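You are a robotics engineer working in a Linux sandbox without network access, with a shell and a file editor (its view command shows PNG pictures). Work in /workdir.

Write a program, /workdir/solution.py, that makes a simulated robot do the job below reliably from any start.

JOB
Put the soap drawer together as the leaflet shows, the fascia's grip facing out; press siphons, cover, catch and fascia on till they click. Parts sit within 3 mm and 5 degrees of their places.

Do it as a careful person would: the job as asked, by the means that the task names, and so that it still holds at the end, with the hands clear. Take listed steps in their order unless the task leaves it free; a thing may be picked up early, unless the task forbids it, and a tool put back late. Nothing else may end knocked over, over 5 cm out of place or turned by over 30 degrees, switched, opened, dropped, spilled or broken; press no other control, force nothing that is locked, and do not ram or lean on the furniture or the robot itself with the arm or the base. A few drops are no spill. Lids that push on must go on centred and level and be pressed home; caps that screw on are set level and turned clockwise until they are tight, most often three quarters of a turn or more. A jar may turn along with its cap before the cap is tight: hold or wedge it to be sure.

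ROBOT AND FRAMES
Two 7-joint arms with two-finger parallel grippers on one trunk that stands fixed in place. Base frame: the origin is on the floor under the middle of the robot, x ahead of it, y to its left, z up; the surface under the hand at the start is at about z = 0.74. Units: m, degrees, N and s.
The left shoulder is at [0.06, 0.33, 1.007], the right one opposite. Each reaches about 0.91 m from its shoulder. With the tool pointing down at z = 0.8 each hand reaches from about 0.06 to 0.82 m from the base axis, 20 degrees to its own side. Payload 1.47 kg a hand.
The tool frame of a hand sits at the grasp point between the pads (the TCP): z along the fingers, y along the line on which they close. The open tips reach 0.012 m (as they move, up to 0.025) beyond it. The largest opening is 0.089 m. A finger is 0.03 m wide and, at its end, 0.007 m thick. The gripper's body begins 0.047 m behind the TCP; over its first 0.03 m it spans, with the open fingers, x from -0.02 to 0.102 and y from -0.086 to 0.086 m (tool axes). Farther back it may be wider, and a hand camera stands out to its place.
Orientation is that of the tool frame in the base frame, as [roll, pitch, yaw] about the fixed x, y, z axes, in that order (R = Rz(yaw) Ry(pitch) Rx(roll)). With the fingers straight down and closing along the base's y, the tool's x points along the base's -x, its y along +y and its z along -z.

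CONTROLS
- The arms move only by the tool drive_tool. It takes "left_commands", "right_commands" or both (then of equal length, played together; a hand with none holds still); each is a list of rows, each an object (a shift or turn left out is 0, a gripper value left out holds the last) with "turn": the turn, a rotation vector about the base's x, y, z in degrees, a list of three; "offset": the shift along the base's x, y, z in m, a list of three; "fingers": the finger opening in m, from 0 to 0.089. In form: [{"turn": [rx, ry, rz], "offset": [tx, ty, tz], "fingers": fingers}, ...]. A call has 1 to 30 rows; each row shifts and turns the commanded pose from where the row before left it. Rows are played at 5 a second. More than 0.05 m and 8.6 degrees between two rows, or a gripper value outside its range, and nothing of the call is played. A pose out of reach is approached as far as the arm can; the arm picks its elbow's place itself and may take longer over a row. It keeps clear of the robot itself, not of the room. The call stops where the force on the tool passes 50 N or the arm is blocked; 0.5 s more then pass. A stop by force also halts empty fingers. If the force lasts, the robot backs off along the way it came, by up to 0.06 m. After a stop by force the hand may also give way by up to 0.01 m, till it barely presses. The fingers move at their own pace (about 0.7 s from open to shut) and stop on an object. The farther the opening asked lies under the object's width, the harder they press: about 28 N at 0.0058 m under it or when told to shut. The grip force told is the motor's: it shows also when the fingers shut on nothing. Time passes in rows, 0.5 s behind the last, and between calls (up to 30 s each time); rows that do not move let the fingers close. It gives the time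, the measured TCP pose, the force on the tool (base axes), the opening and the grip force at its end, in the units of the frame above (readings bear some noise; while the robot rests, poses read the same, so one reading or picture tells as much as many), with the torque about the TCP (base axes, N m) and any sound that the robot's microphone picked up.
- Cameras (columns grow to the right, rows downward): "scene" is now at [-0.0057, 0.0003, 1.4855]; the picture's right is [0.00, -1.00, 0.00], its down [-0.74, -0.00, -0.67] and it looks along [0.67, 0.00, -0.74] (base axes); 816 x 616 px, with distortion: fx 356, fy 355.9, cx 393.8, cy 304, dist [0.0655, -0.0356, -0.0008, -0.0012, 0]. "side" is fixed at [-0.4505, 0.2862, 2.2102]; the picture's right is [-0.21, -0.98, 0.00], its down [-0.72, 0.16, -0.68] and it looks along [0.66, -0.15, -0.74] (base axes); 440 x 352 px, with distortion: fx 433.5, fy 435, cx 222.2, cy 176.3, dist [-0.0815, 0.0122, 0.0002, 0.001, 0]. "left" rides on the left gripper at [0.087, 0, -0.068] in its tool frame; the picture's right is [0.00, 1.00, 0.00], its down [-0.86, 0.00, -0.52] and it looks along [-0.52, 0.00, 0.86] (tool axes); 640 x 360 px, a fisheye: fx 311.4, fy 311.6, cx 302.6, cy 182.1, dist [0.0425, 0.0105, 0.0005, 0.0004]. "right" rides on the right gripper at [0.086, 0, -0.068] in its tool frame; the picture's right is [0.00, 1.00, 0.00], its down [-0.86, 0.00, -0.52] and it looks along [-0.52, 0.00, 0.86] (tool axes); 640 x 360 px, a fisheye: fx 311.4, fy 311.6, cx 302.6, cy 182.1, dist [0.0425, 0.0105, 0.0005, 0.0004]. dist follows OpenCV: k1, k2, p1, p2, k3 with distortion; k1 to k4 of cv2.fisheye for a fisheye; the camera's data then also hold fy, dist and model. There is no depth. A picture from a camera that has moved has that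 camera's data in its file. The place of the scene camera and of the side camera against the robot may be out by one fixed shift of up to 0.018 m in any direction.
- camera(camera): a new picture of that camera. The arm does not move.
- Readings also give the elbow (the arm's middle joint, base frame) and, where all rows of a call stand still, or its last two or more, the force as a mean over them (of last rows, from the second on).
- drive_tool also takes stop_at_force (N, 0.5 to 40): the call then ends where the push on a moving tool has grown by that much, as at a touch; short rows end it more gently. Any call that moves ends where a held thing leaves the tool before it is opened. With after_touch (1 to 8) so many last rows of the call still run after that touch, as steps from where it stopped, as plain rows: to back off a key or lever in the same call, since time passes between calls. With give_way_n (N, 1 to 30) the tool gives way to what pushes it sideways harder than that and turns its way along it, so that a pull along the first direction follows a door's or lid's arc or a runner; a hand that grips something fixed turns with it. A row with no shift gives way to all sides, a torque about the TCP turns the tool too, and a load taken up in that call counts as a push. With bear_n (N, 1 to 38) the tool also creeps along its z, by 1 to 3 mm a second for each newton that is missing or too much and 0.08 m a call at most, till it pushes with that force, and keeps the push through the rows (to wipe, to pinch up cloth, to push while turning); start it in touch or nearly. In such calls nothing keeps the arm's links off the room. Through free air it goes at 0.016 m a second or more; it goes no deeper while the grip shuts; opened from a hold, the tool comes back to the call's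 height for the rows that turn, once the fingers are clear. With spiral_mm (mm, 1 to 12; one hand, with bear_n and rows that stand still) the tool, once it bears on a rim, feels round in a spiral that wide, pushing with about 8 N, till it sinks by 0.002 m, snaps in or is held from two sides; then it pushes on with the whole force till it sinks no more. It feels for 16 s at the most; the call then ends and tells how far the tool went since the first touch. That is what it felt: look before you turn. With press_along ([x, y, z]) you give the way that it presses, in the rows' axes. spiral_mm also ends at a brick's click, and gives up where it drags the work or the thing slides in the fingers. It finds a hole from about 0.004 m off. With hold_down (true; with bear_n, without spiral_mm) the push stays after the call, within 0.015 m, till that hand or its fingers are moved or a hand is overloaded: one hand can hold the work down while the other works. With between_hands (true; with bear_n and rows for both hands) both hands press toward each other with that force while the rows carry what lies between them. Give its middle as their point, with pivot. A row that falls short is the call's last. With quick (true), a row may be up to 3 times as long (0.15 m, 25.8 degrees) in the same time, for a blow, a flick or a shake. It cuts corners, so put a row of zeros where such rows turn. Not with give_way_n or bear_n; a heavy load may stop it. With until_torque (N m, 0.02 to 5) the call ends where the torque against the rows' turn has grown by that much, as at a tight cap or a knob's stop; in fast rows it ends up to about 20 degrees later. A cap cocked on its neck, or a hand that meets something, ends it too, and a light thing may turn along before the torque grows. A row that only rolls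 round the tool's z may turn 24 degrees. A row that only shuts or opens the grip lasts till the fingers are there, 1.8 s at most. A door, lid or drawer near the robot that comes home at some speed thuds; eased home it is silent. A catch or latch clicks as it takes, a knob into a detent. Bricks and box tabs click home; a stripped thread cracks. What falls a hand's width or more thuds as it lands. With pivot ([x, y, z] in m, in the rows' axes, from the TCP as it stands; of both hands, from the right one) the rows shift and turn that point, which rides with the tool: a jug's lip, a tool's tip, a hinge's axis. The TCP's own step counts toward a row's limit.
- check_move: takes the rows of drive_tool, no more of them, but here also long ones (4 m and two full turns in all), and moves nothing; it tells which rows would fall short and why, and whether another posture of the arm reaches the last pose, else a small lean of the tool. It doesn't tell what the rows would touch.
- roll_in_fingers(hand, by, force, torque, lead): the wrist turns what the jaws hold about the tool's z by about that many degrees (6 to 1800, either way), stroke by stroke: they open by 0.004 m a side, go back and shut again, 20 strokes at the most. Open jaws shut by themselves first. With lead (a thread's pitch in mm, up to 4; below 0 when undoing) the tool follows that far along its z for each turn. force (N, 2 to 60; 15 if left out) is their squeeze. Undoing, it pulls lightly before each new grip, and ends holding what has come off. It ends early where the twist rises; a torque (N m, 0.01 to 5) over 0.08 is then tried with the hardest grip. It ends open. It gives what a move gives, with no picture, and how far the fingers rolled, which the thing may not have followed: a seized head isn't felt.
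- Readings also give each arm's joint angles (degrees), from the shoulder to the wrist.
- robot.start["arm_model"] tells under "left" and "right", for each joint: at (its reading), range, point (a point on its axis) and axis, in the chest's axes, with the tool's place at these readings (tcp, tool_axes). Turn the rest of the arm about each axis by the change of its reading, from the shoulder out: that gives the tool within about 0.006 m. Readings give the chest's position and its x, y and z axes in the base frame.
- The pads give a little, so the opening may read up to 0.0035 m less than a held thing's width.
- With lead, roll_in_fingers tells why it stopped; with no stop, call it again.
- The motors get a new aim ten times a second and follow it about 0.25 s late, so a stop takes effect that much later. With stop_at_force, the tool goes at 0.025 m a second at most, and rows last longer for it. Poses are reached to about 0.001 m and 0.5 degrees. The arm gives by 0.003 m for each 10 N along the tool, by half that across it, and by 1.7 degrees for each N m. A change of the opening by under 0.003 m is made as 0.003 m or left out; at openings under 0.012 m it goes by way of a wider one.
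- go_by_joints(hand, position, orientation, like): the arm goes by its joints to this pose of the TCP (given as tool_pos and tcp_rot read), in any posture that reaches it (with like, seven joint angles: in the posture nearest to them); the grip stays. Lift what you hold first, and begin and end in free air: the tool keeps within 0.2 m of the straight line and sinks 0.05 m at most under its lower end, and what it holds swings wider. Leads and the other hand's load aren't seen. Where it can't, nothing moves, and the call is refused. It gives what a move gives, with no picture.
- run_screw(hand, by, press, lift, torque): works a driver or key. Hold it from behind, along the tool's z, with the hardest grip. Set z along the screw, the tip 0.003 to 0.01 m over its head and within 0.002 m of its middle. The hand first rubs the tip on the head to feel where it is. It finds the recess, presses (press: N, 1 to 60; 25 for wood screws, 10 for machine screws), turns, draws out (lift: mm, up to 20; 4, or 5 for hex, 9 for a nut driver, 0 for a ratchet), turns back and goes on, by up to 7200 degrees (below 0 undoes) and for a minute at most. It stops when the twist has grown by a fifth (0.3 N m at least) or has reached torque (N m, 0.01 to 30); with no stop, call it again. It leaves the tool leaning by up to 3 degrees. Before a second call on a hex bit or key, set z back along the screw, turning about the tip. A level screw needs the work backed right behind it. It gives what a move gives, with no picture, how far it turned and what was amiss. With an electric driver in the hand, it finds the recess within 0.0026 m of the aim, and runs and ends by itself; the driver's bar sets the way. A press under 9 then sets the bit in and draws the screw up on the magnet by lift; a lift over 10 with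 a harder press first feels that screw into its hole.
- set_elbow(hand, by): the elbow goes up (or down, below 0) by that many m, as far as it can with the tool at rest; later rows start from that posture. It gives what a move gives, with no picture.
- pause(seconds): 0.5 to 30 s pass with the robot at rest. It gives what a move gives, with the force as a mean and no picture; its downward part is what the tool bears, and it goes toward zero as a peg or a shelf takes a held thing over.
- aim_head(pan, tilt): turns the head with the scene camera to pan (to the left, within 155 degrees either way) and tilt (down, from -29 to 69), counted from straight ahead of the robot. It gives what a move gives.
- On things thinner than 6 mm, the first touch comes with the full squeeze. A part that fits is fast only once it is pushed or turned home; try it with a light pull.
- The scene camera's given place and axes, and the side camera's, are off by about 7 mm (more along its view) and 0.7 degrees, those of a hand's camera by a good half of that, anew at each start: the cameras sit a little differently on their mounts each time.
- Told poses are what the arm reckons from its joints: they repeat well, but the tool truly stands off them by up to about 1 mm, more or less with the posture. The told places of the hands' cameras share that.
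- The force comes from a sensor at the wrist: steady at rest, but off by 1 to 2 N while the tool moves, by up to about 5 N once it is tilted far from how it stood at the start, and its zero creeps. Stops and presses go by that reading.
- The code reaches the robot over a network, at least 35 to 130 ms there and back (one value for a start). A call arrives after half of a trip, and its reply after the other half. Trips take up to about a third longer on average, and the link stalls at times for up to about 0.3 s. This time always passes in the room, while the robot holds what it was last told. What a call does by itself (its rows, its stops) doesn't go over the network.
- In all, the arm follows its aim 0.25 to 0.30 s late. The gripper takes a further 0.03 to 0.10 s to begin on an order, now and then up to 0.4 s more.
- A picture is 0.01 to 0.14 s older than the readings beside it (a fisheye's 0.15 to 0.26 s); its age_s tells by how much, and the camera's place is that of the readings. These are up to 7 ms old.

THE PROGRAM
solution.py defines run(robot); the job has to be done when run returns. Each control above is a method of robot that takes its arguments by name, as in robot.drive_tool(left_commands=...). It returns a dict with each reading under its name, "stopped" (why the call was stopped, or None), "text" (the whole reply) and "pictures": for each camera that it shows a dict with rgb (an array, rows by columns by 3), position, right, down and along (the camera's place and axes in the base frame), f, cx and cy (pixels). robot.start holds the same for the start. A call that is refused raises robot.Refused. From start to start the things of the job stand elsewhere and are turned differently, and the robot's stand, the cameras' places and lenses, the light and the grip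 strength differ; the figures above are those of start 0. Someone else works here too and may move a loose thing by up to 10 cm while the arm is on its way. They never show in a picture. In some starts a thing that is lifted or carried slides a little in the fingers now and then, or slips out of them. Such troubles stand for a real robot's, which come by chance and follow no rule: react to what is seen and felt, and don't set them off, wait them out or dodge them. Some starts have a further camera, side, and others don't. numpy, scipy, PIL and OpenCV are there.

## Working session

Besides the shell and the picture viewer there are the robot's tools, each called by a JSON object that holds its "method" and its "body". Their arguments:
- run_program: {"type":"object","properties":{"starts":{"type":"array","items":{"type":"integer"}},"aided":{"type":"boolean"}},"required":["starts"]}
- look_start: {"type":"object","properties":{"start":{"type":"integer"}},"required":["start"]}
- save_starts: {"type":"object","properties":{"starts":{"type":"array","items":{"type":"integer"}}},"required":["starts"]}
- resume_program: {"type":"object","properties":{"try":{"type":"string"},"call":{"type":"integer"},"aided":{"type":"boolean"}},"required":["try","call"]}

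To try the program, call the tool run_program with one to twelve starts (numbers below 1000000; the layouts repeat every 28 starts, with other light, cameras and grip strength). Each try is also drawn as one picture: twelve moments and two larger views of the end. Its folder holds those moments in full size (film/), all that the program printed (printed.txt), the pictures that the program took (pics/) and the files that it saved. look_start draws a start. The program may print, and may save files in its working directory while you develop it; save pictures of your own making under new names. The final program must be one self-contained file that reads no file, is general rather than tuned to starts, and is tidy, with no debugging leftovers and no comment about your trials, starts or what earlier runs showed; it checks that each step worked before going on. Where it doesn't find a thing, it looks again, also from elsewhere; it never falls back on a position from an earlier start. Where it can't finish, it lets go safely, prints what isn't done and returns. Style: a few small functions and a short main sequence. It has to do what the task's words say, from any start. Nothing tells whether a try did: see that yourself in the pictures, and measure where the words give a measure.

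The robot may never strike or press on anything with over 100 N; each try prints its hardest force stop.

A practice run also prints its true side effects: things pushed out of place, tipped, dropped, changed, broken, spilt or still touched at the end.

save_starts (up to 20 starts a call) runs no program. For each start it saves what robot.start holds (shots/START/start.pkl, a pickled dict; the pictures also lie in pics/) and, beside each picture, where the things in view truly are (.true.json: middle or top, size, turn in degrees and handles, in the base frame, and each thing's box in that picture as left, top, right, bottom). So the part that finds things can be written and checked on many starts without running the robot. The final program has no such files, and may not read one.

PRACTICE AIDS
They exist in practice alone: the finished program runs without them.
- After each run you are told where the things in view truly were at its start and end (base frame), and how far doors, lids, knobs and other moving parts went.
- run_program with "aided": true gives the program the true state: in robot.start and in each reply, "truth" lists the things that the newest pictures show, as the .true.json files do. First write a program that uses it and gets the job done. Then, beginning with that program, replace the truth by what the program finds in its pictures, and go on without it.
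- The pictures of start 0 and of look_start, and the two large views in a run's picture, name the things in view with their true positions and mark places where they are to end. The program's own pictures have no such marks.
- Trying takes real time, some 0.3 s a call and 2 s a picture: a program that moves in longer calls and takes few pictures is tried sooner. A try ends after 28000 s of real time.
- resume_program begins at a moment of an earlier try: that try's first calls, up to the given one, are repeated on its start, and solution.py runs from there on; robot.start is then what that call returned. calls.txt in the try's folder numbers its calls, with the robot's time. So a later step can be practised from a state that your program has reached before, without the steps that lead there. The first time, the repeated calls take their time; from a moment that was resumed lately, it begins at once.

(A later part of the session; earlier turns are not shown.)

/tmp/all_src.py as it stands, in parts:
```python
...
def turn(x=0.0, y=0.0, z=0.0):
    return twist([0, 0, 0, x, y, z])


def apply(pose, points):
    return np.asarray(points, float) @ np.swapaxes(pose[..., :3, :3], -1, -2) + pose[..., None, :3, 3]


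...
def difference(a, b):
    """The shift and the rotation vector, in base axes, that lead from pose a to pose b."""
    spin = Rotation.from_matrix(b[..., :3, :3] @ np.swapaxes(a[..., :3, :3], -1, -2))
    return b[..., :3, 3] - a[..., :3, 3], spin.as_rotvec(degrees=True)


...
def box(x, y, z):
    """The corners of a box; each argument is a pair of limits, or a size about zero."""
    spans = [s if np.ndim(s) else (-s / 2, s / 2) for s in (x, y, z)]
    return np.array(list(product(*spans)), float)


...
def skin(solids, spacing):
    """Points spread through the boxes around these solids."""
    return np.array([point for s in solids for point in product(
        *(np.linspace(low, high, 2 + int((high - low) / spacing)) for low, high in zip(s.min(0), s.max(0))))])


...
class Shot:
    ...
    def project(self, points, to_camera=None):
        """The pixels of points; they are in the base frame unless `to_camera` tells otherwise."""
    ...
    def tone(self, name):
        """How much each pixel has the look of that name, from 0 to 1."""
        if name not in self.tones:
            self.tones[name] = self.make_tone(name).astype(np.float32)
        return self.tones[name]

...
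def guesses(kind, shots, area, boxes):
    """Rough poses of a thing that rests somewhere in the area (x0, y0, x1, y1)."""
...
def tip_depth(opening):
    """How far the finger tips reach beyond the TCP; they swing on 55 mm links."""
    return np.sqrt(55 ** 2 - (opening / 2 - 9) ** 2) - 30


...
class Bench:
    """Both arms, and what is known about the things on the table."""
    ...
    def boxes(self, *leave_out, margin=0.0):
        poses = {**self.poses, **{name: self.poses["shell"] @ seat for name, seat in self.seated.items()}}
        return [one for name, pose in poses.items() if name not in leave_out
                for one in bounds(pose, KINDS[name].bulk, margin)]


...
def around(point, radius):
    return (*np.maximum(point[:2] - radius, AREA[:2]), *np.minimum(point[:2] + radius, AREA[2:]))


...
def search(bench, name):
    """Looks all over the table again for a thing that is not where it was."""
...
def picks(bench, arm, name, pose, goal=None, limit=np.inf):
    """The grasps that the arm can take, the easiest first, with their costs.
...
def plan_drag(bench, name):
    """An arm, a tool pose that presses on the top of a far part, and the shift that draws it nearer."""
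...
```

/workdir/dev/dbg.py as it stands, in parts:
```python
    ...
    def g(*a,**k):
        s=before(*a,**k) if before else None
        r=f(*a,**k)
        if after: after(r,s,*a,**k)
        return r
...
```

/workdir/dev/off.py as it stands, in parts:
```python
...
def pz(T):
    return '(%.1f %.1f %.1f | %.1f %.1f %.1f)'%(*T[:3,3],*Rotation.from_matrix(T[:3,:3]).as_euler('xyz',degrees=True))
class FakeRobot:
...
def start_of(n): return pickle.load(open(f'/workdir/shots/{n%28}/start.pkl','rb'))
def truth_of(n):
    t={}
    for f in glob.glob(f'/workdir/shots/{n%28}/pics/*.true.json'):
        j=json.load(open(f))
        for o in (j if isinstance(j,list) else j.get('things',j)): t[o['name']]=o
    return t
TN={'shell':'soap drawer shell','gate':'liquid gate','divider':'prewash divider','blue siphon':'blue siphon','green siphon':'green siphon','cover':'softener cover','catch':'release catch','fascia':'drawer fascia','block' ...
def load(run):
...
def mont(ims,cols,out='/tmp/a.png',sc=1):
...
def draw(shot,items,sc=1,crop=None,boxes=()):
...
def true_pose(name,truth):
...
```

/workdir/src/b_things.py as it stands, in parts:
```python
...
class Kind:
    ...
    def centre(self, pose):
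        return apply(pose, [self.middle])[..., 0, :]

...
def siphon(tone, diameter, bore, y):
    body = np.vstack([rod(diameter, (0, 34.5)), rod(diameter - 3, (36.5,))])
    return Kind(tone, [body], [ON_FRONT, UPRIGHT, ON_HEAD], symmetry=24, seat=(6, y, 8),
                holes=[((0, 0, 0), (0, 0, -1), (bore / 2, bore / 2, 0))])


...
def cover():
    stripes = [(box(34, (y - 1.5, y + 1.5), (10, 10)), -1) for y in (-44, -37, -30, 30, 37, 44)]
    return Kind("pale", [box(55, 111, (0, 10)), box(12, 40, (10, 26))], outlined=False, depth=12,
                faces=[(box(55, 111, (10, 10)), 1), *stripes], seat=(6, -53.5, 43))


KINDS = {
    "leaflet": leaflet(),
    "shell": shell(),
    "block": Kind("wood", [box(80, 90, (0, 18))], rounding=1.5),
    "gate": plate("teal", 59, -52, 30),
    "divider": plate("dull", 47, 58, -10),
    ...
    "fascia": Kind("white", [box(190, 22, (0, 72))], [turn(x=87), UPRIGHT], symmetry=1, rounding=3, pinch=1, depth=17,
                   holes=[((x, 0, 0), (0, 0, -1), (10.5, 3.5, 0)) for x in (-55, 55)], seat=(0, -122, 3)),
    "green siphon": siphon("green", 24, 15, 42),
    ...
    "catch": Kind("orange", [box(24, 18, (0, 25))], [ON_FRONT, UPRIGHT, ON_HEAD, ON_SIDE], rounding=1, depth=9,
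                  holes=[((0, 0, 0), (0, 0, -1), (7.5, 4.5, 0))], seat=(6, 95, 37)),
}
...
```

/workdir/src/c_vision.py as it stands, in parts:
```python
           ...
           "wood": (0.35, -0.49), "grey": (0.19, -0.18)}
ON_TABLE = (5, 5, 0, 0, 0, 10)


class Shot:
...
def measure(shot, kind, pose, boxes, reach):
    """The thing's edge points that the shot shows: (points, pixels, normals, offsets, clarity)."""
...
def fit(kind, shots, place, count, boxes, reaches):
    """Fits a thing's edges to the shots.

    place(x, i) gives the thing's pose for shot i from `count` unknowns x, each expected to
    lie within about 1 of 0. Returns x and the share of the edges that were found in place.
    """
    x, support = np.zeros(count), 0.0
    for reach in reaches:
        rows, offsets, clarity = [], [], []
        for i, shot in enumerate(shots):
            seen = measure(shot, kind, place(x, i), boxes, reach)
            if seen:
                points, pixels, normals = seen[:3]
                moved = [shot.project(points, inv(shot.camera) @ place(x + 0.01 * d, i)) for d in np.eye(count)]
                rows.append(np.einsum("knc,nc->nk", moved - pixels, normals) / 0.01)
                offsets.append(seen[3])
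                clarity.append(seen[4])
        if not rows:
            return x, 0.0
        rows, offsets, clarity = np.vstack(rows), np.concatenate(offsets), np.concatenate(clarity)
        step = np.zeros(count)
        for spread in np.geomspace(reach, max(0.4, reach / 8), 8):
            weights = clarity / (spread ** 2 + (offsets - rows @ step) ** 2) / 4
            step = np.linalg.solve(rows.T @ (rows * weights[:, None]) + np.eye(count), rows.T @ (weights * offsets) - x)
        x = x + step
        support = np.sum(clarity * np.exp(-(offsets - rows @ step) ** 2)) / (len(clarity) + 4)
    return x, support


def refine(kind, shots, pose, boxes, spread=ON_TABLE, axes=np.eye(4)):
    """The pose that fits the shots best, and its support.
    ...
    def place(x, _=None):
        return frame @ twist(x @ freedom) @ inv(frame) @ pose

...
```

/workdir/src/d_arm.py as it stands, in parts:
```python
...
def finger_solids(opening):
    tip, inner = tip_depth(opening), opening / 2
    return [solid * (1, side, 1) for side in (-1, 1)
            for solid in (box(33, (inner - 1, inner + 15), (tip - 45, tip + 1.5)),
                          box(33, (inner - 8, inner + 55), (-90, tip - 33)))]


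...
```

```bash
cd /workdir/dev; cat > /tmp/t1.py <<'E'
exec(open('/workdir/dev/off.py').read())
for n in range(28):
    t=truth_of(n); 
    def f(name):
        o=t.get(TN.get(name,name))
        return '%s(%4.0f %4.0f y%4.0f)'%(name[:2],o['centre'][0]*1000,o['centre'][1]*1000,o['yaw']) if o else name[:2]+' '*17
    print('%2d'%n,*[f(k) for k in ('fascia','shell','block','cover','catch','green siphon','blue siphon')])
print(t.keys())
E
python3 - < /tmp/t1.py
```

```text
 0 fa( 840  292 y  91) sh( 674   87 y  92) bl                  co( 730 -239 y -70) ca( 628 -114 y-177) gr( 587 -224 y  93) bl( 543 -101 y 121)
 1 fa( 908  330 y -21) sh( 695   50 y-150) bl( 561  296 y  30) co( 574 -219 y-118) ca( 477   43 y  16) gr( 694 -229 y 177) bl( 720  388 y -27)
 2 fa( 639  151 y-164) sh( 648  -31 y -86) bl( 677  275 y  -9) co( 402   40 y  37) ca( 520 -226 y -70) gr( 609 -234 y 138) bl( 447  137 y  97)
 3 fa( 817  316 y -40) sh( 516   68 y  66) bl( 612  276 y -19) co( 622 -172 y -69) ca( 586 -332 y -27) gr( 453 -180 y-118) bl( 643  397 y 125)
 4 fa( 768   74 y  67) sh( 519  -38 y 152) bl( 599  232 y -21) co( 726 -109 y-147) ca( 708 -243 y  91) gr( 492 -230 y  98) bl( 736  251 y -22)
 5 fa( 815  237 y  31) sh( 560   -1 y 107) bl                  co( 539 -249 y-132) ca( 683 -188 y  19) gr( 677 -313 y  65) bl( 603  235 y-152)
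 6 fa( 857  238 y 137) sh( 628  -41 y -96) bl( 618  132 y  24) co( 733 -240 y 134) ca( 551 -291 y-161) gr( 469 -217 y -75) bl( 412  -13 y 147)
 7 fa( 808  194 y -87) sh( 426  -32 y-110) bl( 611  264 y  13) co( 476 -298 y -80) ca( 655  -11 y 175) gr( 660  -95 y -28) bl( 673   70 y 164)
 8 fa( 441  207 y -25) sh( 696   80 y  93) bl                  co( 738 -108 y -55) ca( 521  -16 y  -7) gr( 572 -214 y 152) bl( 613  289 y 145)
 9 fa( 759  169 y  80) sh( 565   86 y -89) bl( 665  417 y -11) co( 537 -113 y  24) ca( 441 -179 y -73) gr( 650  -83 y 176) bl( 597  289 y-123)
10 fa( 475  398 y  33) sh( 452  103 y  63) bl                  co( 661 -299 y   7) ca( 459 -205 y 177) gr( 547  -81 y 137) bl( 866  290 y 160)
11 fa( 813  186 y  50) sh( 513  -57 y   2) bl( 551  148 y  15) co( 708  -86 y-107) ca( 530 -322 y 156) gr( 650 -447 y-104) bl( 592  302 y  61)
12 fa( 734  294 y 108) sh( 452   -1 y  96) bl                  co( 678  -48 y-137) ca( 620 -180 y  58) gr( 354 -254 y 104) bl( 917  194 y-162)
13 fa( 767  188 y-156) sh( 618  -20 y 179) bl( 717  282 y  10) co( 748 -275 y -34) ca( 605 -214 y-102) gr( 489 -186 y  13) bl( 775   23 y  -7)
14 fa( 822  240 y -59) sh( 652  -64 y-150) bl( 514  156 y  -9) co( 621 -328 y-178) ca( 446 -236 y -27) gr( 474  -68 y-175) bl( 457   19 y -13)
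15 fa( 867  440 y -66) sh( 663  100 y -90) bl( 592  373 y -28) co( 668 -190 y  84) ca( 479 -119 y 165) gr( 479  148 y -53) bl( 818   62 y -48)
16 fa( 852  208 y  89) sh( 555  -74 y  85) bl( 626  262 y  39) co( 504 -250 y  66) ca( 655 -281 y  54) gr( 713 -347 y -10) bl( 753   58 y  32)
17 fa( 908  242 y 106) sh( 609   14 y  64) bl( 565  276 y   1) co( 495 -243 y 151) ca( 643 -183 y  52) gr( 716 -253 y 112) bl( 646  230 y  12)
18 fa( 559  273 y  86) sh( 522   24 y   2) bl( 706  270 y -38) co( 719 -130 y-137) ca( 556 -181 y-106) gr( 775   46 y  79) bl( 693  148 y -25)
19 fa( 774  250 y  89) sh( 510  -50 y 118) bl( 611  242 y   6) co( 738  -38 y  95) ca( 525 -264 y -37) gr( 711 -145 y -48) bl( 530  158 y-172)
20 fa( 901  272 y  15) sh( 619  108 y -87) bl( 624  415 y  15) co( 740  -83 y  97) ca( 702 -238 y-117) gr( 642  -25 y  85) bl( 598  277 y  33)
21 fa( 847  324 y  80) sh( 552  164 y  90) bl                  co( 781  152 y  84) ca( 585 -154 y  60) gr( 539  -82 y-146) bl( 563  361 y 113)
22 fa( 892  261 y   9) sh( 685    7 y-116) bl( 702  323 y -20) co( 518 -335 y  40) ca( 597 -212 y -37) gr( 450  112 y  86) bl( 534  179 y 143)
23 fa( 825  389 y   2) sh( 637  122 y 108) bl( 533  321 y  13) co( 715 -267 y  39) ca( 423 -270 y-136) gr( 502 -365 y  59) bl( 390   80 y  15)
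24 fa( 904  201 y -98) sh( 582  -58 y 103) bl                  co( 418 -272 y 152) ca( 656 -261 y -57) gr( 532 -280 y 178) bl( 690  127 y  76)
25 fa( 896  195 y  49) sh( 588   -6 y-109) bl( 609  245 y -27) co( 664 -256 y -85) ca( 659 -371 y  96) gr( 476 -297 y-167) bl( 368   84 y -98)
26 fa( 782  289 y 104) sh( 594   -2 y-168) bl                  co( 558 -319 y  52) ca( 571 -220 y-101) gr( 415  -31 y -22) bl( 805  125 y-120)
27 fa( 846  336 y -76) sh( 626   -4 y -85) bl( 577  271 y  -2) co( 341  -81 y 138) ca( 680 -316 y-116) gr( 700 -217 y-174) bl( 594  364 y 147)
dict_keys(['soap drawer shell', 'liquid gate', 'prewash divider', 'blue siphon', 'green siphon', 'softener cover', 'release catch', 'drawer fascia', 'slotted block'])
```

```bash
cd /workdir/runs; python3 - <<'E'
import re
t=open('011_start44/replies.txt').read()
for c in (703,704,752,753):
    m=re.search(r'#%d .*?(?=\n#\d)'%c,t,re.S).group(0)
    print('\n'.join(l[:400] for l in m.splitlines() if not re.match(r'(right_|chest|head|left_(tcp|ft|elbow))',l)))
E
cut -c1-170 011_start52/log.txt | tail -12; cut -c1-150 011_start49/log.txt | head -24
```

```text
#703 left drive_tool {'left_commands': 17}
clock: 1052.6
left_tool_pos: [0.8206, 0.1989, 0.8225]
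left_wrist_force: [0.4, -0.3, 1.5]
left_width: 0.0
left_grip_force: 21.1
left_joint angles: [1.7, 55.1, 12.4, 68.5, -17.6, 32.5, -79.1]
left joints allow a turn about the tool's z of: [110.0, -290.0]
#704 left drive_tool {'left_commands': 1}
clock: 1053.6
left_tool_pos: [0.8196, 0.1999, 0.8192]
left_wrist_force: [-0.1, 0.5, 0.3]
left_mean force: [-0.07, 0.5, 0.28]
left_width: 0.0101
left_grip_force: 0.0
left_joint angles: [1.6, 55.2, 12.4, 68.6, -17.6, 32.7, -79.1]
left joints allow a turn about the tool's z of: [110.0, -290.0]
#752 left drive_tool {'left_commands': 17}
clock: 1159.9
left_tool_pos: [0.8186, 0.198, 0.8226]
left_wrist_force: [0.3, -0.2, 1.6]
left_width: 0.0
left_grip_force: 22.7
left_joint angles: [-4.3, 56.3, 21.9, 68.5, -29.3, 34.3, -73.2]
left joints allow a turn about the tool's z of: [110.0, -290.0]
#753 left drive_tool {'left_commands': 1}
clock: 1161.0
left_tool_pos: [0.8176, 0.1997, 0.8189]
left_wrist_force: [-0.4, 0.5, -0.1]
left_mean force: [-0.24, 0.54, -0.04]
left_width: 0.0101
left_grip_force: 0.0
left_joint angles: [-4.3, 56.6, 21.8, 68.4, -29.3, 34.5, -73.3]
left joints allow a turn about the tool's z of: [110.0, -290.0]
[748|c495|p80] !! Failed: there is no way to take the fascia
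[754|c499|p81]   see shell s0.88 e0.0 up1 (486.6 3.2) y103 sure true(499 7 26 y103 t0)
[758|c503|p82]   see fascia s0.94 e0.0 up0 (787.1 179.6) y-103 sure true(787 180 11 y-103 t87)
[758|c503|p82] !! Failed: there is no way to take the fascia
[763|c507|p83]   see shell s0.89 e0.0 up1 (486.7 3.3) y103 sure true(499 7 26 y103 t0)
[768|c511|p84]   see fascia s0.93 e0.0 up0 (787.2 179.5) y-103 sure true(787 180 11 y-103 t87)
[768|c511|p84] !! Failed: there is no way to take the fascia
[774|c515|p85]   see shell s0.89 e0.0 up1 (486.9 3.2) y103 sure true(499 7 26 y103 t0)
[779|c519|p86]   see fascia s0.93 e0.0 up0 (787.2 179.5) y-103 sure true(787 180 11 y-103 t87)
[779|c519|p86] !! Failed: there is no way to take the fascia
[779|c519|p86] !! Failed: the fascia could not be put in place
[779|c519|p86] END real 2157 cpu 104
[ 27|c22|p3]   see leaflet s0.42 e0.0 up1 (949.9 -27.4) y-89 sure 
[ 27|c22|p3]   see shell s0.61 e0.0 up1 | s0.46 e0.0 up1 (538.2 165.1) y90 sure true(552 164 26 y90 t0)
[ 34|c26|p4]   see shell s0.46 e0.0 up1 | s0.36 e0.0 up1 (527.3 168.1) y89 sure true(552 164 26 y90 t0)
[ 40|c30|p5]   see shell s0.86 e0.0 up1 (547.1 169.9) y89 sure true(552 164 26 y90 t0)
[ 46|c34|p6]   see shell s0.47 e0.0 up1 | s0.36 e0.0 up1 (542.9 153.7) y89 sure true(552 164 26 y90 t0)
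[ 52|c38|p7]   see shell s0.89 e0.0 up1 (547.2 169.8) y89 sure true(552 164 26 y90 t0)
[ 57|c42|p8]   see shell s0.47 e0.0 up1 | s0.36 e0.0 up1 (542.9 153.8) y89 sure true(552 164 26 y90 t0)
[ 63|c46|p9]   see shell s0.88 e0.0 up1 (547.4 169.8) y89 sure true(552 164 26 y90 t0)
[ 68|c50|p10]   see shell s0.47 e0.0 up1 | s0.36 e0.0 up1 (542.9 153.6) y89 sure true(552 164 26 y90 t0)
[ 74|c54|p11]   see shell s0.89 e0.0 up1 (547.4 169.9) y89 sure true(552 164 26 y90 t0)
[ 74|c54|p11] !! Failed: the right camera could not be calibrated
[ 74|c54|p11] END real 166 cpu 6
```

```bash
cd /workdir/dev; cat > /tmp/t1.py <<'E'
exec(open('/workdir/dev/off.py').read())
import glob
for run in sorted(glob.glob('/workdir/runs/01*')):
    L=pickle.load(open(run+'/log.pkl','rb')); P=L[-1]['poses']
    print(run[-11:], pz(P['leaflet']), pz(P['block']) if 'block' in P else None)
L=pickle.load(open('/workdir/runs/011_start52/log.pkl','rb')); v=L[-1]
b=Bench(FakeRobot(start_of(52))); b.poses=dict(v['poses']); b.seated=dict(v['seated'])
print({k:pz(p) for k,p in b.poses.items()})
for arm in b.arms: print(arm.side,[(round(c,1),round(g.cost,1)) for c,g in picks(b,arm,'fascia',b.poses['fascia'])[:6]])
print(plan_drag(b,'fascia'))
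E
python3 - < /tmp/t1.py
```

```text
010_start11 (812.0 -158.9 0.0 | 0.0 0.0 -91.7) (552.2 147.8 0.0 | 0.0 0.0 104.7)
010_start17 (846.8 -90.8 0.0 | 0.0 0.0 -97.2) (564.1 276.2 0.0 | 0.0 0.0 90.4)
/010_start3 (830.2 -13.3 0.0 | 0.0 0.0 -90.5) (613.3 274.6 0.0 | 0.0 0.0 -109.7)
011_start17 (849.4 -89.2 0.0 | 0.0 0.0 -97.2) (564.8 277.3 0.0 | 0.0 0.0 90.6)
011_start28 (862.1 -57.8 0.0 | 0.0 0.0 -94.1) (619.8 264.0 0.0 | 0.0 0.0 83.3)
/011_start3 (821.7 -12.4 0.0 | 0.0 0.0 -90.2) (613.0 274.8 0.0 | 0.0 0.0 -109.5)
011_start33 (827.5 -71.8 0.0 | 0.0 0.0 -99.2) (671.8 354.7 0.0 | 0.0 0.0 79.0)
011_start37 (846.6 33.9 0.0 | 0.0 0.0 -91.1) (666.4 415.6 0.0 | 0.0 0.0 78.9)
011_start44 (793.7 -265.9 0.0 | 0.0 0.0 -91.8) (625.5 261.1 0.0 | 0.0 0.0 129.5)
011_start49 (872.4 -29.4 0.0 | 0.0 0.0 -88.6) None
011_start52 (772.1 -176.6 0.0 | 0.0 0.0 -84.7) (693.4 266.7 0.0 | 0.0 0.0 -119.2)
{'leaflet': '(772.1 -176.6 0.0 | 0.0 0.0 -84.7)', 'block': '(693.4 266.7 0.0 | 0.0 0.0 -119.2)', 'shell': '(486.9 3.2 0.0 | 0.0 0.0 103.3)', 'fascia': '(822.3 171.7 11.0 | 87.0 0.0 -102.6)'}
left []
right []
None
```

```bash
cd /workdir/runs; grep -v "  see" 011_start28/log.txt | cut -c1-170 | grep -B16 -m1 "no way home" | head -12;  grep -v "  see" 011_start17/log.txt | cut -c1-170 | grep -B16 -m1 "no way home" | grep -v "420.0 590.0"; python3 - <<'E'
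import re
t=open('011_start28/replies.txt').read()
for c in range(340,347):
    m=re.search(r'#%d .*?(?=\n#\d)'%c,t,re.S)
    if m: print('\n'.join(l[:400] for l in m.group(0).splitlines() if re.match(r'(#|left_(tool|tcp|joint|elbow))',l)))
E
```

```text
[457|c306|p48]   touch 5N True z 83.8 from goal [ 2.3 -0.1  2.1] 
[459|c307|p48]   touch 14N False z 83.7 from goal [3.  0.5 2. ] 
[462|c308|p48]     right drive_tool stopped: None ['heard: snap']
[462|c308|p48]   touch 24N False z 82.7 from goal [4.1 1.8 1. ] SNAP
[465|c312|p49] DONE cover  true(538 68 57 y92 t0) true(497 60 26 y92 t0)
[492|c325|p51] MOVE catch l c2.6 lean 28>62 w24 g0.7 at(410,-120)
[524|c339|p53]   hold catch w23.9 s 0.29 0.74 max 0.76 d [-1.5 -0.  -2. ] [ 0.  -1.2 -0.1] est(408 -122 47 t1) true(410 -121 43 y120 t4)
[528|c342|p53]   touch 3N True z 32.3 left 6.6 
[532|c346|p53]     cannot follow left (420.0 590.0 240.0 | 180.0 0.0 0.0) [ 89.7  50.2 -13.4  88.3 -49.5  77.1 136.2]
[532|c347|p53]     cannot follow left (420.0 590.0 240.0 | 180.0 0.0 0.0) [ 89.7  50.2 -13.4  88.3 -49.5  77.1 136.2]
[532|c348|p53]     cannot follow left (420.0 590.0 240.0 | 180.0 0.0 0.0) [ 89.7  50.2 -13.4  88.3 -49.5  77.1 136.2]
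[532|c349|p53]     cannot follow left (420.0 590.0 240.0 | 180.0 0.0 0.0) [ 89.7  50.2 -13.4  88.3 -49.5  77.1 136.2]
[293|c220|p34] DONE green siphon  true(445 82 27 y-155 t0) true(491 53 26 y65 t0)
[302|c226|p35] MOVE blue siphon l c1.4 lean 0>0 w20 g0.0 at(362,-90)
[322|c239|p37]   hold blue siphon w20.0 s 0.50 0.78 max 0.78 d [-1.4 -0.2  3.1] [ 0.  -9.7 -0. ] est(378 -90 42 t100) true(380 -90 45 y-112 t90)
[327|c242|p37]   touch 3N True z 30.4 left 1.8 
[332|c248|p38] MOVE blue siphon l c1.6 lean 28>62 w20 g0.7 at(380,-90)
[352|c260|p40]   hold blue siphon w20.0 s 0.26 0.73 max 0.74 d [-2.1 -0.7  0. ] [ 0.2 -1.2  0.6] est(379 -90 52 t1) true(380 -90 52 y-149 t0)
[357|c263|p40]   touch 3N True z 31.4 left 2.0 
[359|c271|p40]     cannot follow left (320.6 -124.8 244.6 | -134.9 50.6 -53.0) [103.3  47.9 -26.6  98.3 -40.6  71.1 136.5]
[359|c272|p40]     cannot follow left (290.8 -72.7 244.6 | -134.9 50.6 -53.0) [103.3  47.9 -26.6  98.3 -40.6  71.1 136.5]
[359|c273|p40]     cannot follow left (260.9 -20.7 244.6 | -134.9 50.6 -53.0) [103.3  47.9 -26.6  98.3 -40.6  71.1 136.5]
[359|c274|p40]     cannot follow left (221.1 48.7 244.6 | -134.9 50.6 -53.0) [103.3  47.9 -26.6  98.3 -40.6  71.1 136.5]
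[359|c274|p40] !! Failed: the left hand finds no way home
#340 left drive_tool {'left_commands': 1}
left_tool_pos: [0.3924, -0.1302, 0.7876]
left_tcp_rot: [-180.0, -63.3, 29.9]
left_joint angles: [115.1, 65.6, -53.5, 95.6, -15.2, 56.1, 116.3]
left_elbow: [-0.02, 0.0591, 1.0989]
#341 left drive_tool {'left_commands': 4, 'stop_at_force': 6}
left_tool_pos: [0.3923, -0.1305, 0.7722]
left_tcp_rot: [-180.0, -63.3, 29.9]
left_joint angles: [114.3, 67.4, -52.5, 94.6, -14.8, 55.7, 117.2]
left_elbow: [-0.0178, 0.0551, 1.0899]
#342 left drive_tool {'left_commands': 7, 'stop_at_force': 3}
left_tool_pos: [0.3924, -0.1304, 0.7722]
left_tcp_rot: [-179.9, -63.3, 29.9]
left_joint angles: [114.3, 67.3, -52.5, 94.7, -14.8, 55.6, 117.2]
left_elbow: [-0.0178, 0.0551, 1.0899]
#343 left drive_tool {'left_commands': 1}
left_tool_pos: [0.3924, -0.1303, 0.7722]
left_tcp_rot: [-179.9, -63.3, 29.8]
left_joint angles: [114.3, 67.3, -52.5, 94.7, -14.8, 55.6, 117.2]
left_elbow: [-0.0178, 0.0551, 1.0899]
#344 left drive_tool {'left_commands': 4}
left_tool_pos: [0.3495, -0.1549, 0.7965]
left_tcp_rot: [-179.9, -63.2, 29.8]
left_joint angles: [117.5, 65.4, -52.2, 91.0, -14.2, 63.0, 116.8]
left_elbow: [-0.032, 0.0631, 1.1001]
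#345 left set_elbow {'hand': 'left', 'by': 0.2}
left_tool_pos: [0.3497, -0.1544, 0.7971]
left_tcp_rot: [179.9, -63.3, 30.0]
left_joint angles: [89.7, 50.2, -13.4, 88.3, -49.5, 77.1, 136.2]
left_elbow: [0.0731, 0.0719, 1.155]
```

```bash
cd /workdir/dev; cat > /tmp/t1.py <<'E'
exec(open('/workdir/dev/off.py').read())
S=load('011_start3')
def fs(opening):
    tip, inner = tip_depth(opening), opening / 2
    return [solid * (1, side, 1) for side in (-1, 1)
            for solid in (box(33, (inner - 1, inner + 15), (tip - 45, tip + 1.5)),
                          box(33, (inner - 3, inner + 27), (-90, tip - 36)),
                          box(33, (0, 70), (-90, -42)))]
ims=[]
for i in (51,17,40,63,68,15):
    s=S[i]; im=np.ascontiguousarray(np.clip(s.rgb*1.8,0,255).astype(np.uint8))
    for sol in fs(s.opening):
        p=s.project(apply(s.tool,skin([sol],4)))
        cv2.polylines(im,[cv2.convexHull(np.int32(p))],True,(255,255,0),1)
    cv2.putText(im,'%.0f'%s.opening,(10,30),0,1,(255,0,0),2)
    ims.append(im)
mont(ims,2)
E
python3 - < /tmp/t1.py
```

```text
(no output)
```

View /tmp/a.png

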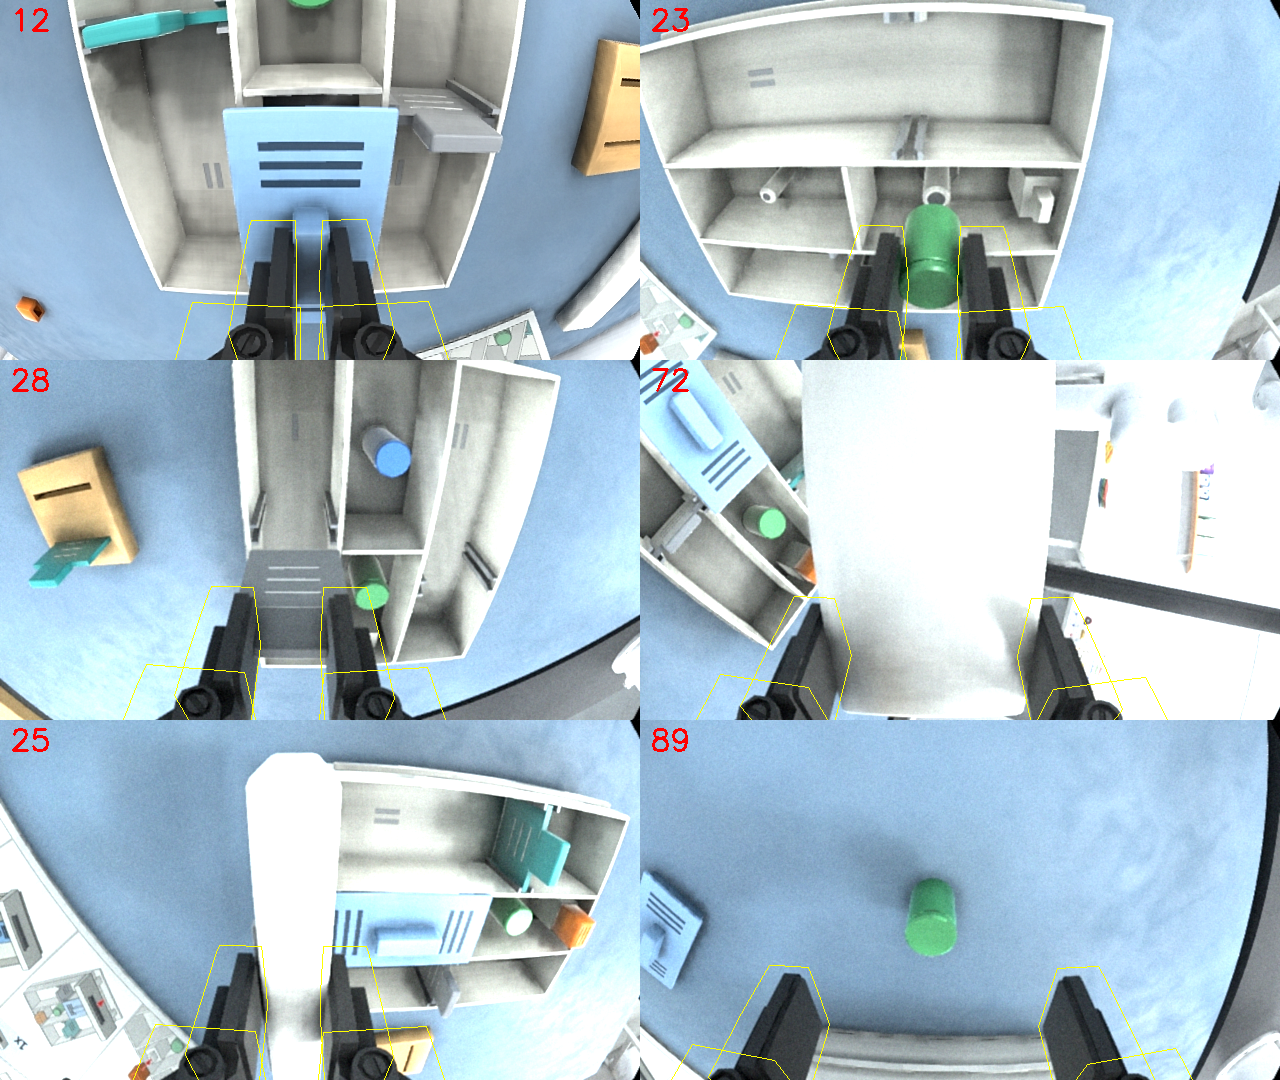

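```bash
cd /workdir; cp -r src src_011; python3 - <<'E'
import re
def sub(f,a,b,n=1):
    t=open('src/'+f).read(); assert t.count(a)>=1,(f,a); open('src/'+f,'w').write(t.replace(a,b) if n==0 else t.replace(a,b,n))
# things
sub('b_things.py','seat=(6, y, 8)','seat=(6, y, 9)')
sub('b_things.py','seat=(6, -53.5, 43)','seat=(6, -53.5, 44)')
sub('b_things.py','seat=(6, 95, 37)','seat=(6, 95, 38.5)')
sub('b_things.py','seat=(0, -122, 3)','seat=(0, -123, 5)')
# fit with edge bias
sub('c_vision.py','''    lie within about 1 of 0. Returns x and the share of the edges that were found in place.
    """
    x, support = np.zeros(count), 0.0
''','''    lie within about 1 of 0. Returns x and the share of the edges that were found in place.
    One more unknown lets all edges swell alike, as blur makes them do.
    """
    x, support = np.zeros(count + 1), 0.0
''')
sub('c_vision.py','''            seen = measure(shot, kind, place(x, i), boxes, reach)
            if seen:
                points, pixels, normals = seen[:3]
                moved = [shot.project(points, inv(shot.camera) @ place(x + 0.01 * d, i)) for d in np.eye(count)]
                rows.append(np.einsum("knc,nc->nk", moved - pixels, normals) / 0.01)
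                offsets.append(seen[3])
                clarity.append(seen[4])
        if not rows:
            return x, 0.0
''','''            seen = measure(shot, kind, place(x[:-1], i), boxes, reach)
            if seen:
                points, pixels, normals = seen[:3]
                moved = [shot.project(points, inv(shot.camera) @ place(x[:-1] + 0.01 * d, i)) for d in np.eye(count)]
                rows.append(np.einsum("knc,nc->nk", [*moved, pixels + 0.01 * BLUR * normals] - pixels, normals) / 0.01)
                offsets.append(seen[3] - BLUR * x[-1])
                clarity.append(seen[4])
        if not rows:
            return x[:-1], 0.0
''')
sub('c_vision.py','step = np.zeros(count)','step = np.zeros_like(x)')
sub('c_vision.py','+ np.eye(count), rows.T','+ np.eye(len(x)), rows.T')
sub('c_vision.py','''(len(clarity) + 4)
    return x, support''','''(len(clarity) + 4)
    return x[:-1], support''')
sub('c_vision.py','ON_TABLE = (5, 5, 0, 0, 0, 10)\n','ON_TABLE = (5, 5, 0, 0, 0, 10)\nBLUR = 0.4      # pixels\n')
sub('d_arm.py','box(33, (inner - 8, inner + 55), (-90, tip - 33)))]','box(33, (inner - 3, inner + 27), (-90, tip - 39)))]')
E
cd dev; cat > b_hold.py <<'E'
from off import *
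import glob
np.set_printoptions(precision=1,suppress=True,linewidth=190)
def est(k,s,hold,sp):
    up=s.tool[2,:3]; level=s.tool@turn(y=np.degrees(np.arctan2(-up[0],-up[2])))
    return refine(k,[s],s.tool@hold,[],sp,level)
out={}
for run in sorted(glob.glob('/workdir/runs/011*')):
    S=load(run); prev=None
    for i,s in enumerate(S):
        v=s.log
        if v['held'] and not prev: hold=v['held'][1]; first=True
        else: first=False
        prev=v['held']
        if v['held'] and v['tag']=='line_up' and v['truth']:
            n=v['held'][0]; k=KINDS[n]; o=[t for t in v['truth'] if t['name']==TN[n]]
            if not o: continue
            o=o[0]; c=np.array(o['centre'])*1000-(0,0,740)
            sp=eval(sys.argv[1]) if k.size<50 else eval(sys.argv[2])
            p,su=est(k,s,hold,sp); R=s.tool[:3,:3]
            out.setdefault((n[-6:],first),[]).append([su,*(R.T@(k.centre(s.tool@hold)-c))[[0,2]],*(R.T@(k.centre(p)-c))[[0,2]],np.degrees(np.arccos(min(1,(s.tool@hold)[2,2])))-o['tilt'],np.degrees(np.arccos(min(1,p[2,2])))-o['tilt'],difference(s.tool@hold,p)[1]@R[:,1]])
for (n,first),v in out.items():
    v=np.array(v).T
    if first:
        print(n,'sup',(v[0]*100).astype(int)); print('   x plan',v[1],'\n   x est ',v[3],'\n   z plan',v[2],'\n   z est ',v[4],'\n   rot',v[7])
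    elif n=='siphon': print('later: sup/tilt',sorted((int(abs(t)),int(100*a)) for a,t in zip(v[0],v[5])))
E
python3 - "(0.6,1,2.5,0.7,0.5,1)" "(1.5,1,2.5,0.7,2,1)" < b_hold.py
```

```text
siphon sup [57 67 83 83 74 65 76 77 44 54 61 81 71 69 70 74 74 62]
   x plan [-0.5 -1.3 -1.3  0.1 -0.5  0.1  0.3 -1.2 -1.9  0.3  0.5  0.8 -0.3 -0.7  0.4  0.6  0.2  1.2] 
   x est  [-0.1 -0.5 -0.7  0.3  0.4  0.2  0.7 -0.9 -1.7  0.7  0.7  1.4  0.2 -0.2  0.8  0.7  0.8  1.5] 
   z plan [ 0.5  0.1 -0.8 -0.5  0.5  3.1 -0.4  0.4  0.1  0.5  0.7 -0.5  1.6  2.2  0.1  0.1 -0.4 -0.2] 
   z est  [ 1.1  1.4 -0.2 -0.4 -0.2  0.6 -0.4 -0.8  0.8  0.4  0.7  0.1  0.4  0.1  0.1 -0.2 -0.5  0.2] 
   rot [0.3 0.3 0.1 0.1 0.3 0.1 0.1 0.2 0.  0.2 0.1 0.2 0.3 0.3 0.1 0.2 0.2 0.1]
later: sup/tilt [(0, 32), (0, 43), (0, 43), (0, 55), (0, 56), (0, 57), (0, 58), (0, 58), (0, 58), (0, 58), (0, 59), (0, 60), (0, 61), (0, 61), (0, 62), (0, 64), (0, 64), (0, 65), (0, 65), (0, 67), (0, 68), (0, 70), (0, 71), (0, 73), (0, 74), (0, 75), (0, 77), (0, 77), (1, 56), (1, 59), (1, 60), (1, 60), (1, 62), (1, 62), (1, 65), (1, 72), (1, 76), (2, 49), (2, 61), (3, 50), (3, 52), (3, 55), (3, 56), (3, 57), (3, 59), (3, 62), (3, 66), (3, 70), (4, 36), (4, 45), (4, 57), (4, 58), (4, 73), (5, 28), (5, 44), (5, 45), (5, 63)]
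ivider sup [76 78 78 72 61 34 75]
   x plan [-0.   0.4  1.   0.6  2.5  1.4  1. ] 
   x est  [-0.1  0.1 -0.2  1.   1.2  2.1 -0.2] 
   z plan [-0.7 -0.6 -1.4 -0.4 -2.   0.3 -3.2] 
   z est  [-1.5 -0.4 -0.3 -0.6 -1.7 -0.3  0.3] 
   rot [-0.   0.5  0.1 -2.9 -0.1  0.3  0.2]
gate sup [87 83 86 82 90 88]
   x plan [-0.2  1.1  0.3  0.1  0.5  1.1] 
   x est  [-0.8  1.   1.2  0.7  0.2  0.1] 
   z plan [-1.  -0.9 -0.  -1.3 -0.7 -2.1] 
   z est  [-1.2 -0.6 -1.1 -1.1 -0.3 -0.7] 
   rot [ 0.   0.2 -0.1  0.4 -0.2 -0.3]
cover sup [76 76 76 76 77 77]
   x plan [-1.2 -0.7 -0.4 -0.4  0.4 -0.1] 
   x est  [-2.1 -0.2 -0.8 -0.6 -0.4 -0.6] 
   z plan [-0.4 -0.7 -0.6 -0.9  0.1 -0.4] 
   z est  [ 0.2 -0.1 -0.  -0.1  0.1 -0.3] 
   rot [0.6 0.2 0.7 0.7 0.1 0.3]
catch sup [75 59 76 78]
   x plan [ 1.9 -0.9 -0.5 -1.2] 
   x est  [ 1.8 -0.7 -0.5 -0.8] 
   z plan [0.2 0.9 0.2 1.3] 
   z est  [-0.5  1.2  1.1  2.2] 
   rot [0.  0.1 0.  0.1]
fascia sup [79]
   x plan [1.4] 
   x est  [0.8] 
   z plan [0.7] 
   z est  [-0.3] 
   rot [-0.3]
```

```bash
cd /workdir/dev; cat > /tmp/t1.py <<'E'
exec(open('/workdir/dev/off.py').read())
S=load('011_start33'); ims=[]
for i in (27,42):
    s=S[i]; n,h=s.log['held']; k=KINDS[n]; p,su=refine(k,[s],s.tool@h,[],(0.6,1,2.5,0.7,0.5,1),s.tool); print(i,n,su)
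    ims.append(draw(s,[(k,p)],3,(640,560))); s2=s; t=s.tone(k.tone)
    old=s.rgb; s.rgb=np.dstack([t*255]*3); ims.append(draw(s,[(k,p)],3,(640,560))); s.rgb=old
mont(ims,2)
S=load('011_start44')
for i in (21,22):
    s=S[i]; b=Bench(FakeRobot(start_of(44))); b.poses=dict(s.log['poses']); k=KINDS['green siphon']
    T=true_pose('green siphon',s.log['truth']); print(pz(s.tool),k.centre(b.poses['green siphon']),T is not None and (k.centre(T),s.project([k.centre(T)])),[ (g[:2,3]) for g in guesses(k,[s],around(k.centre(b.poses['green siphon']),138),b.boxes('green siphon'))])
E
python3 - < /tmp/t1.py
```

```text
27 blue siphon 0.37211750260316595
42 divider 0.6054042711747332
(524.8 -185.5 77.6 | -159.6 0.1 -72.6) [ 547.7 -178.6   12. ] (array([ 520., -389.,   12.]), array([[ 534.65, -242.15]])) []
(548.1 -178.7 82.3 | 179.8 0.1 47.2) [ 547.7 -178.6   12. ] (array([ 520., -389.,   12.]), array([[429.98, 346.35]])) []
```

View /tmp/a.png

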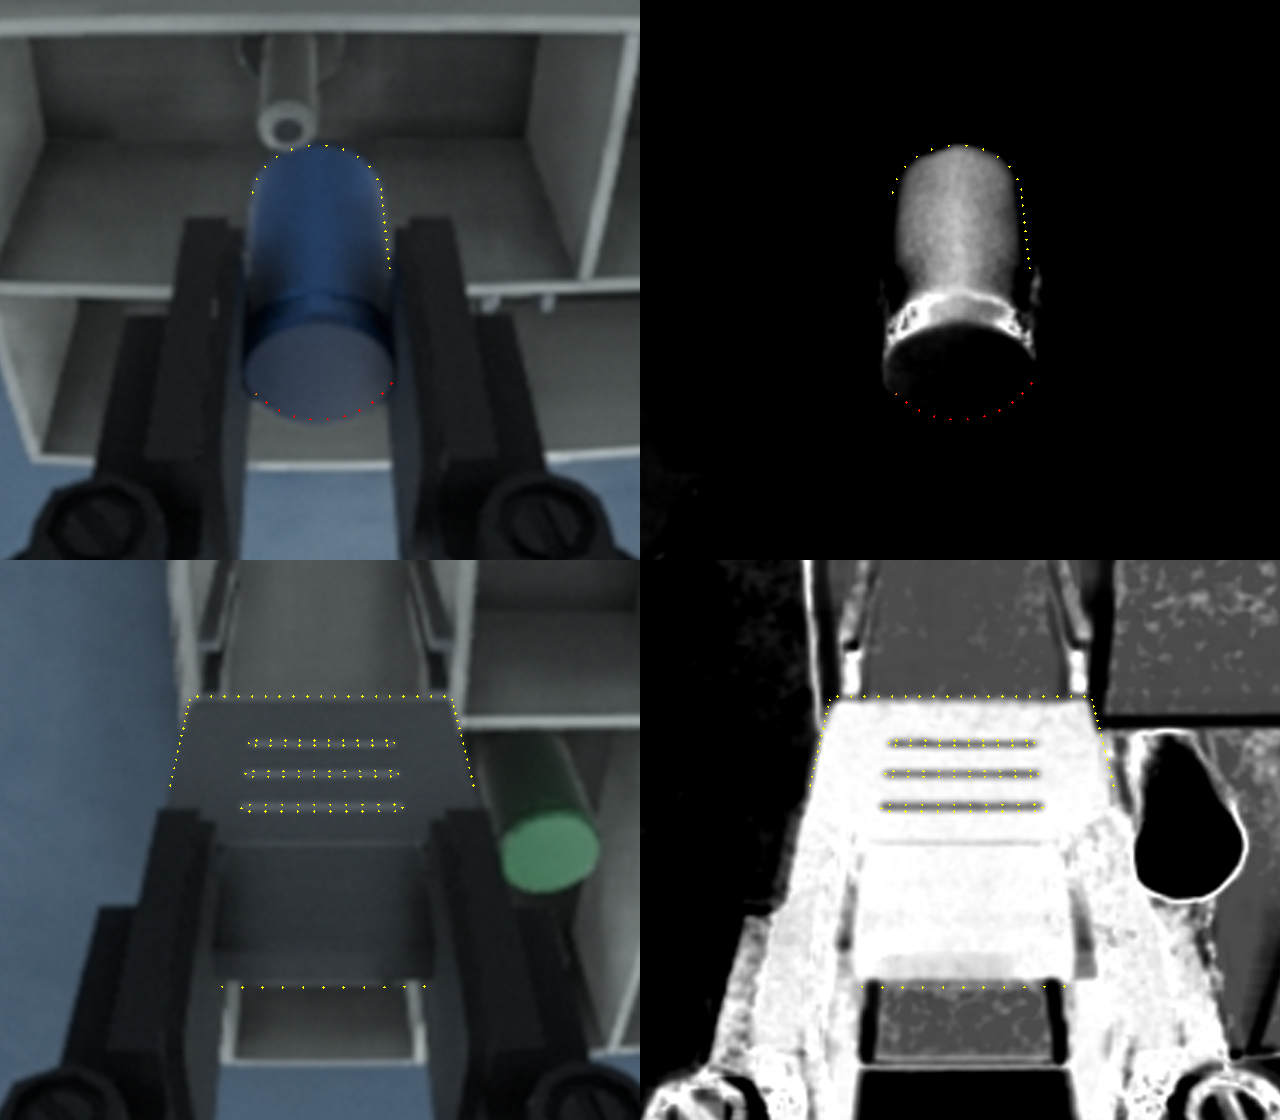

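```bash
cd /workdir/dev; cat > /tmp/t1.py <<'E'
exec(open('/workdir/dev/off.py').read())
S=load('011_start44'); ims=[]
for i,s in enumerate(S):
  if s.log['held'] and s.log['held'][0]=='divider' and s.tag=='line_up':
    n,h=s.log['held']; k=KINDS[n]
    for sp in ((0.6,1,1,0.7,0.5,1),(1.5,1,2.5,0.7,2,1)):
        p,su=refine(k,[s],s.tool@h,[],sp,s.tool); print(i,n,su,pz(s.tool),difference(s.tool@h,p))
    ims.append(draw(s,[(k,p)],2,(640,480))); t=s.tone(k.tone)
    old=s.rgb; s.rgb=np.dstack([t*255]*3); ims.append(draw(s,[(k,p)],2,(640,480))); s.rgb=old
mont(ims[:4],2)
E
python3 - < /tmp/t1.py; grep -A12 "INSERT divider" ../runs/011_start44/log.txt | tail -14 | cut -c1-170
```

```text
77 divider 0.36281802264127655 (532.9 -12.6 134.4 | -179.6 -55.1 -5.5) (array([ 0.03, -0.04,  0.09]), array([-0.07, -0.01,  0.09]))
77 divider 0.3408277426712942 (532.9 -12.6 134.4 | -179.6 -55.1 -5.5) (array([ 0.16, -0.09,  0.56]), array([-0.08, -0.29,  0.07]))
78 divider 0.7613723714360789 (537.9 -12.6 134.6 | -180.0 -43.1 -5.3) (array([-0.15, -0.09,  0.01]), array([ 0.04, -0.2 , -0.13]))
78 divider 0.7674183611928067 (537.9 -12.6 134.6 | -180.0 -43.1 -5.3) (array([-0.1 , -0.08, -0.49]), array([ 0.04, -0.23, -0.13]))
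[714|c492|p75]   see divider s0.67 e0.0 up0 (463.5 114.7) y-97 sure true(465 115 3 y-97 t88)
[714|c492|p75] INSERT divider r c2.8 lean 35>55 w28 g0.9 at(560,-15)
[726|c498|p76]   see block s0.85 e0.0 up1 (626.8 261.0) y129 sure true(626 262 9 y39 t0)
[726|c498|p76]   see divider s0.50 e0.0 up0 (464.5 115.5) y-97 sure true(465 115 3 y-97 t88)
[741|c507|p77]   hold divider w27.9 s 0.36 0.36 max 0.74 d [7.9 0.  0.3] [-0.  12.1 -0. ] est(565 -15 101 t12) true(559 -14 94 y85 t2)
[741|c507|p77]   refit s0.83 [1.7 0.6 0.8] [ 0.1  0.  -0.4]
[744|c511|p78]   hold divider w27.9 s 0.72 0.75 max 0.75 d [-0.2  0.1 -0. ] [-0.1  0.5  0.2] est(562 -15 95 t1) true(555 -14 90 y85 t10)
[744|c511|p78]   refit s0.87 [-0.  -0.1  0. ] [-0.1  0.   0.1]
[752|c515|p78]   touch 5N True z 82.4 from goal [ 0.8 -0.2  3.2] 
[755|c519|p79]   refit s0.64 [0.5 0.3 0. ] [-0.1  0.4 -0.4]
[756|c521|p80] DONE divider  true(555 -13 37 y84 t13) true(562 -72 26 y84 t0)
[766|c527|p81]   see block s0.90 e0.0 up1 (625.8 261.0) y130 sure true(626 262 9 y39 t0)
[766|c527|p81]   see gate s0.24 e0.0 up1 (612.4 248.8) y121 sure true(609 248 38 y-51 t0)
[766|c527|p81] INSERT gate l c0.6 lean 0>0 w28 g0.0 at(512,-120)
```

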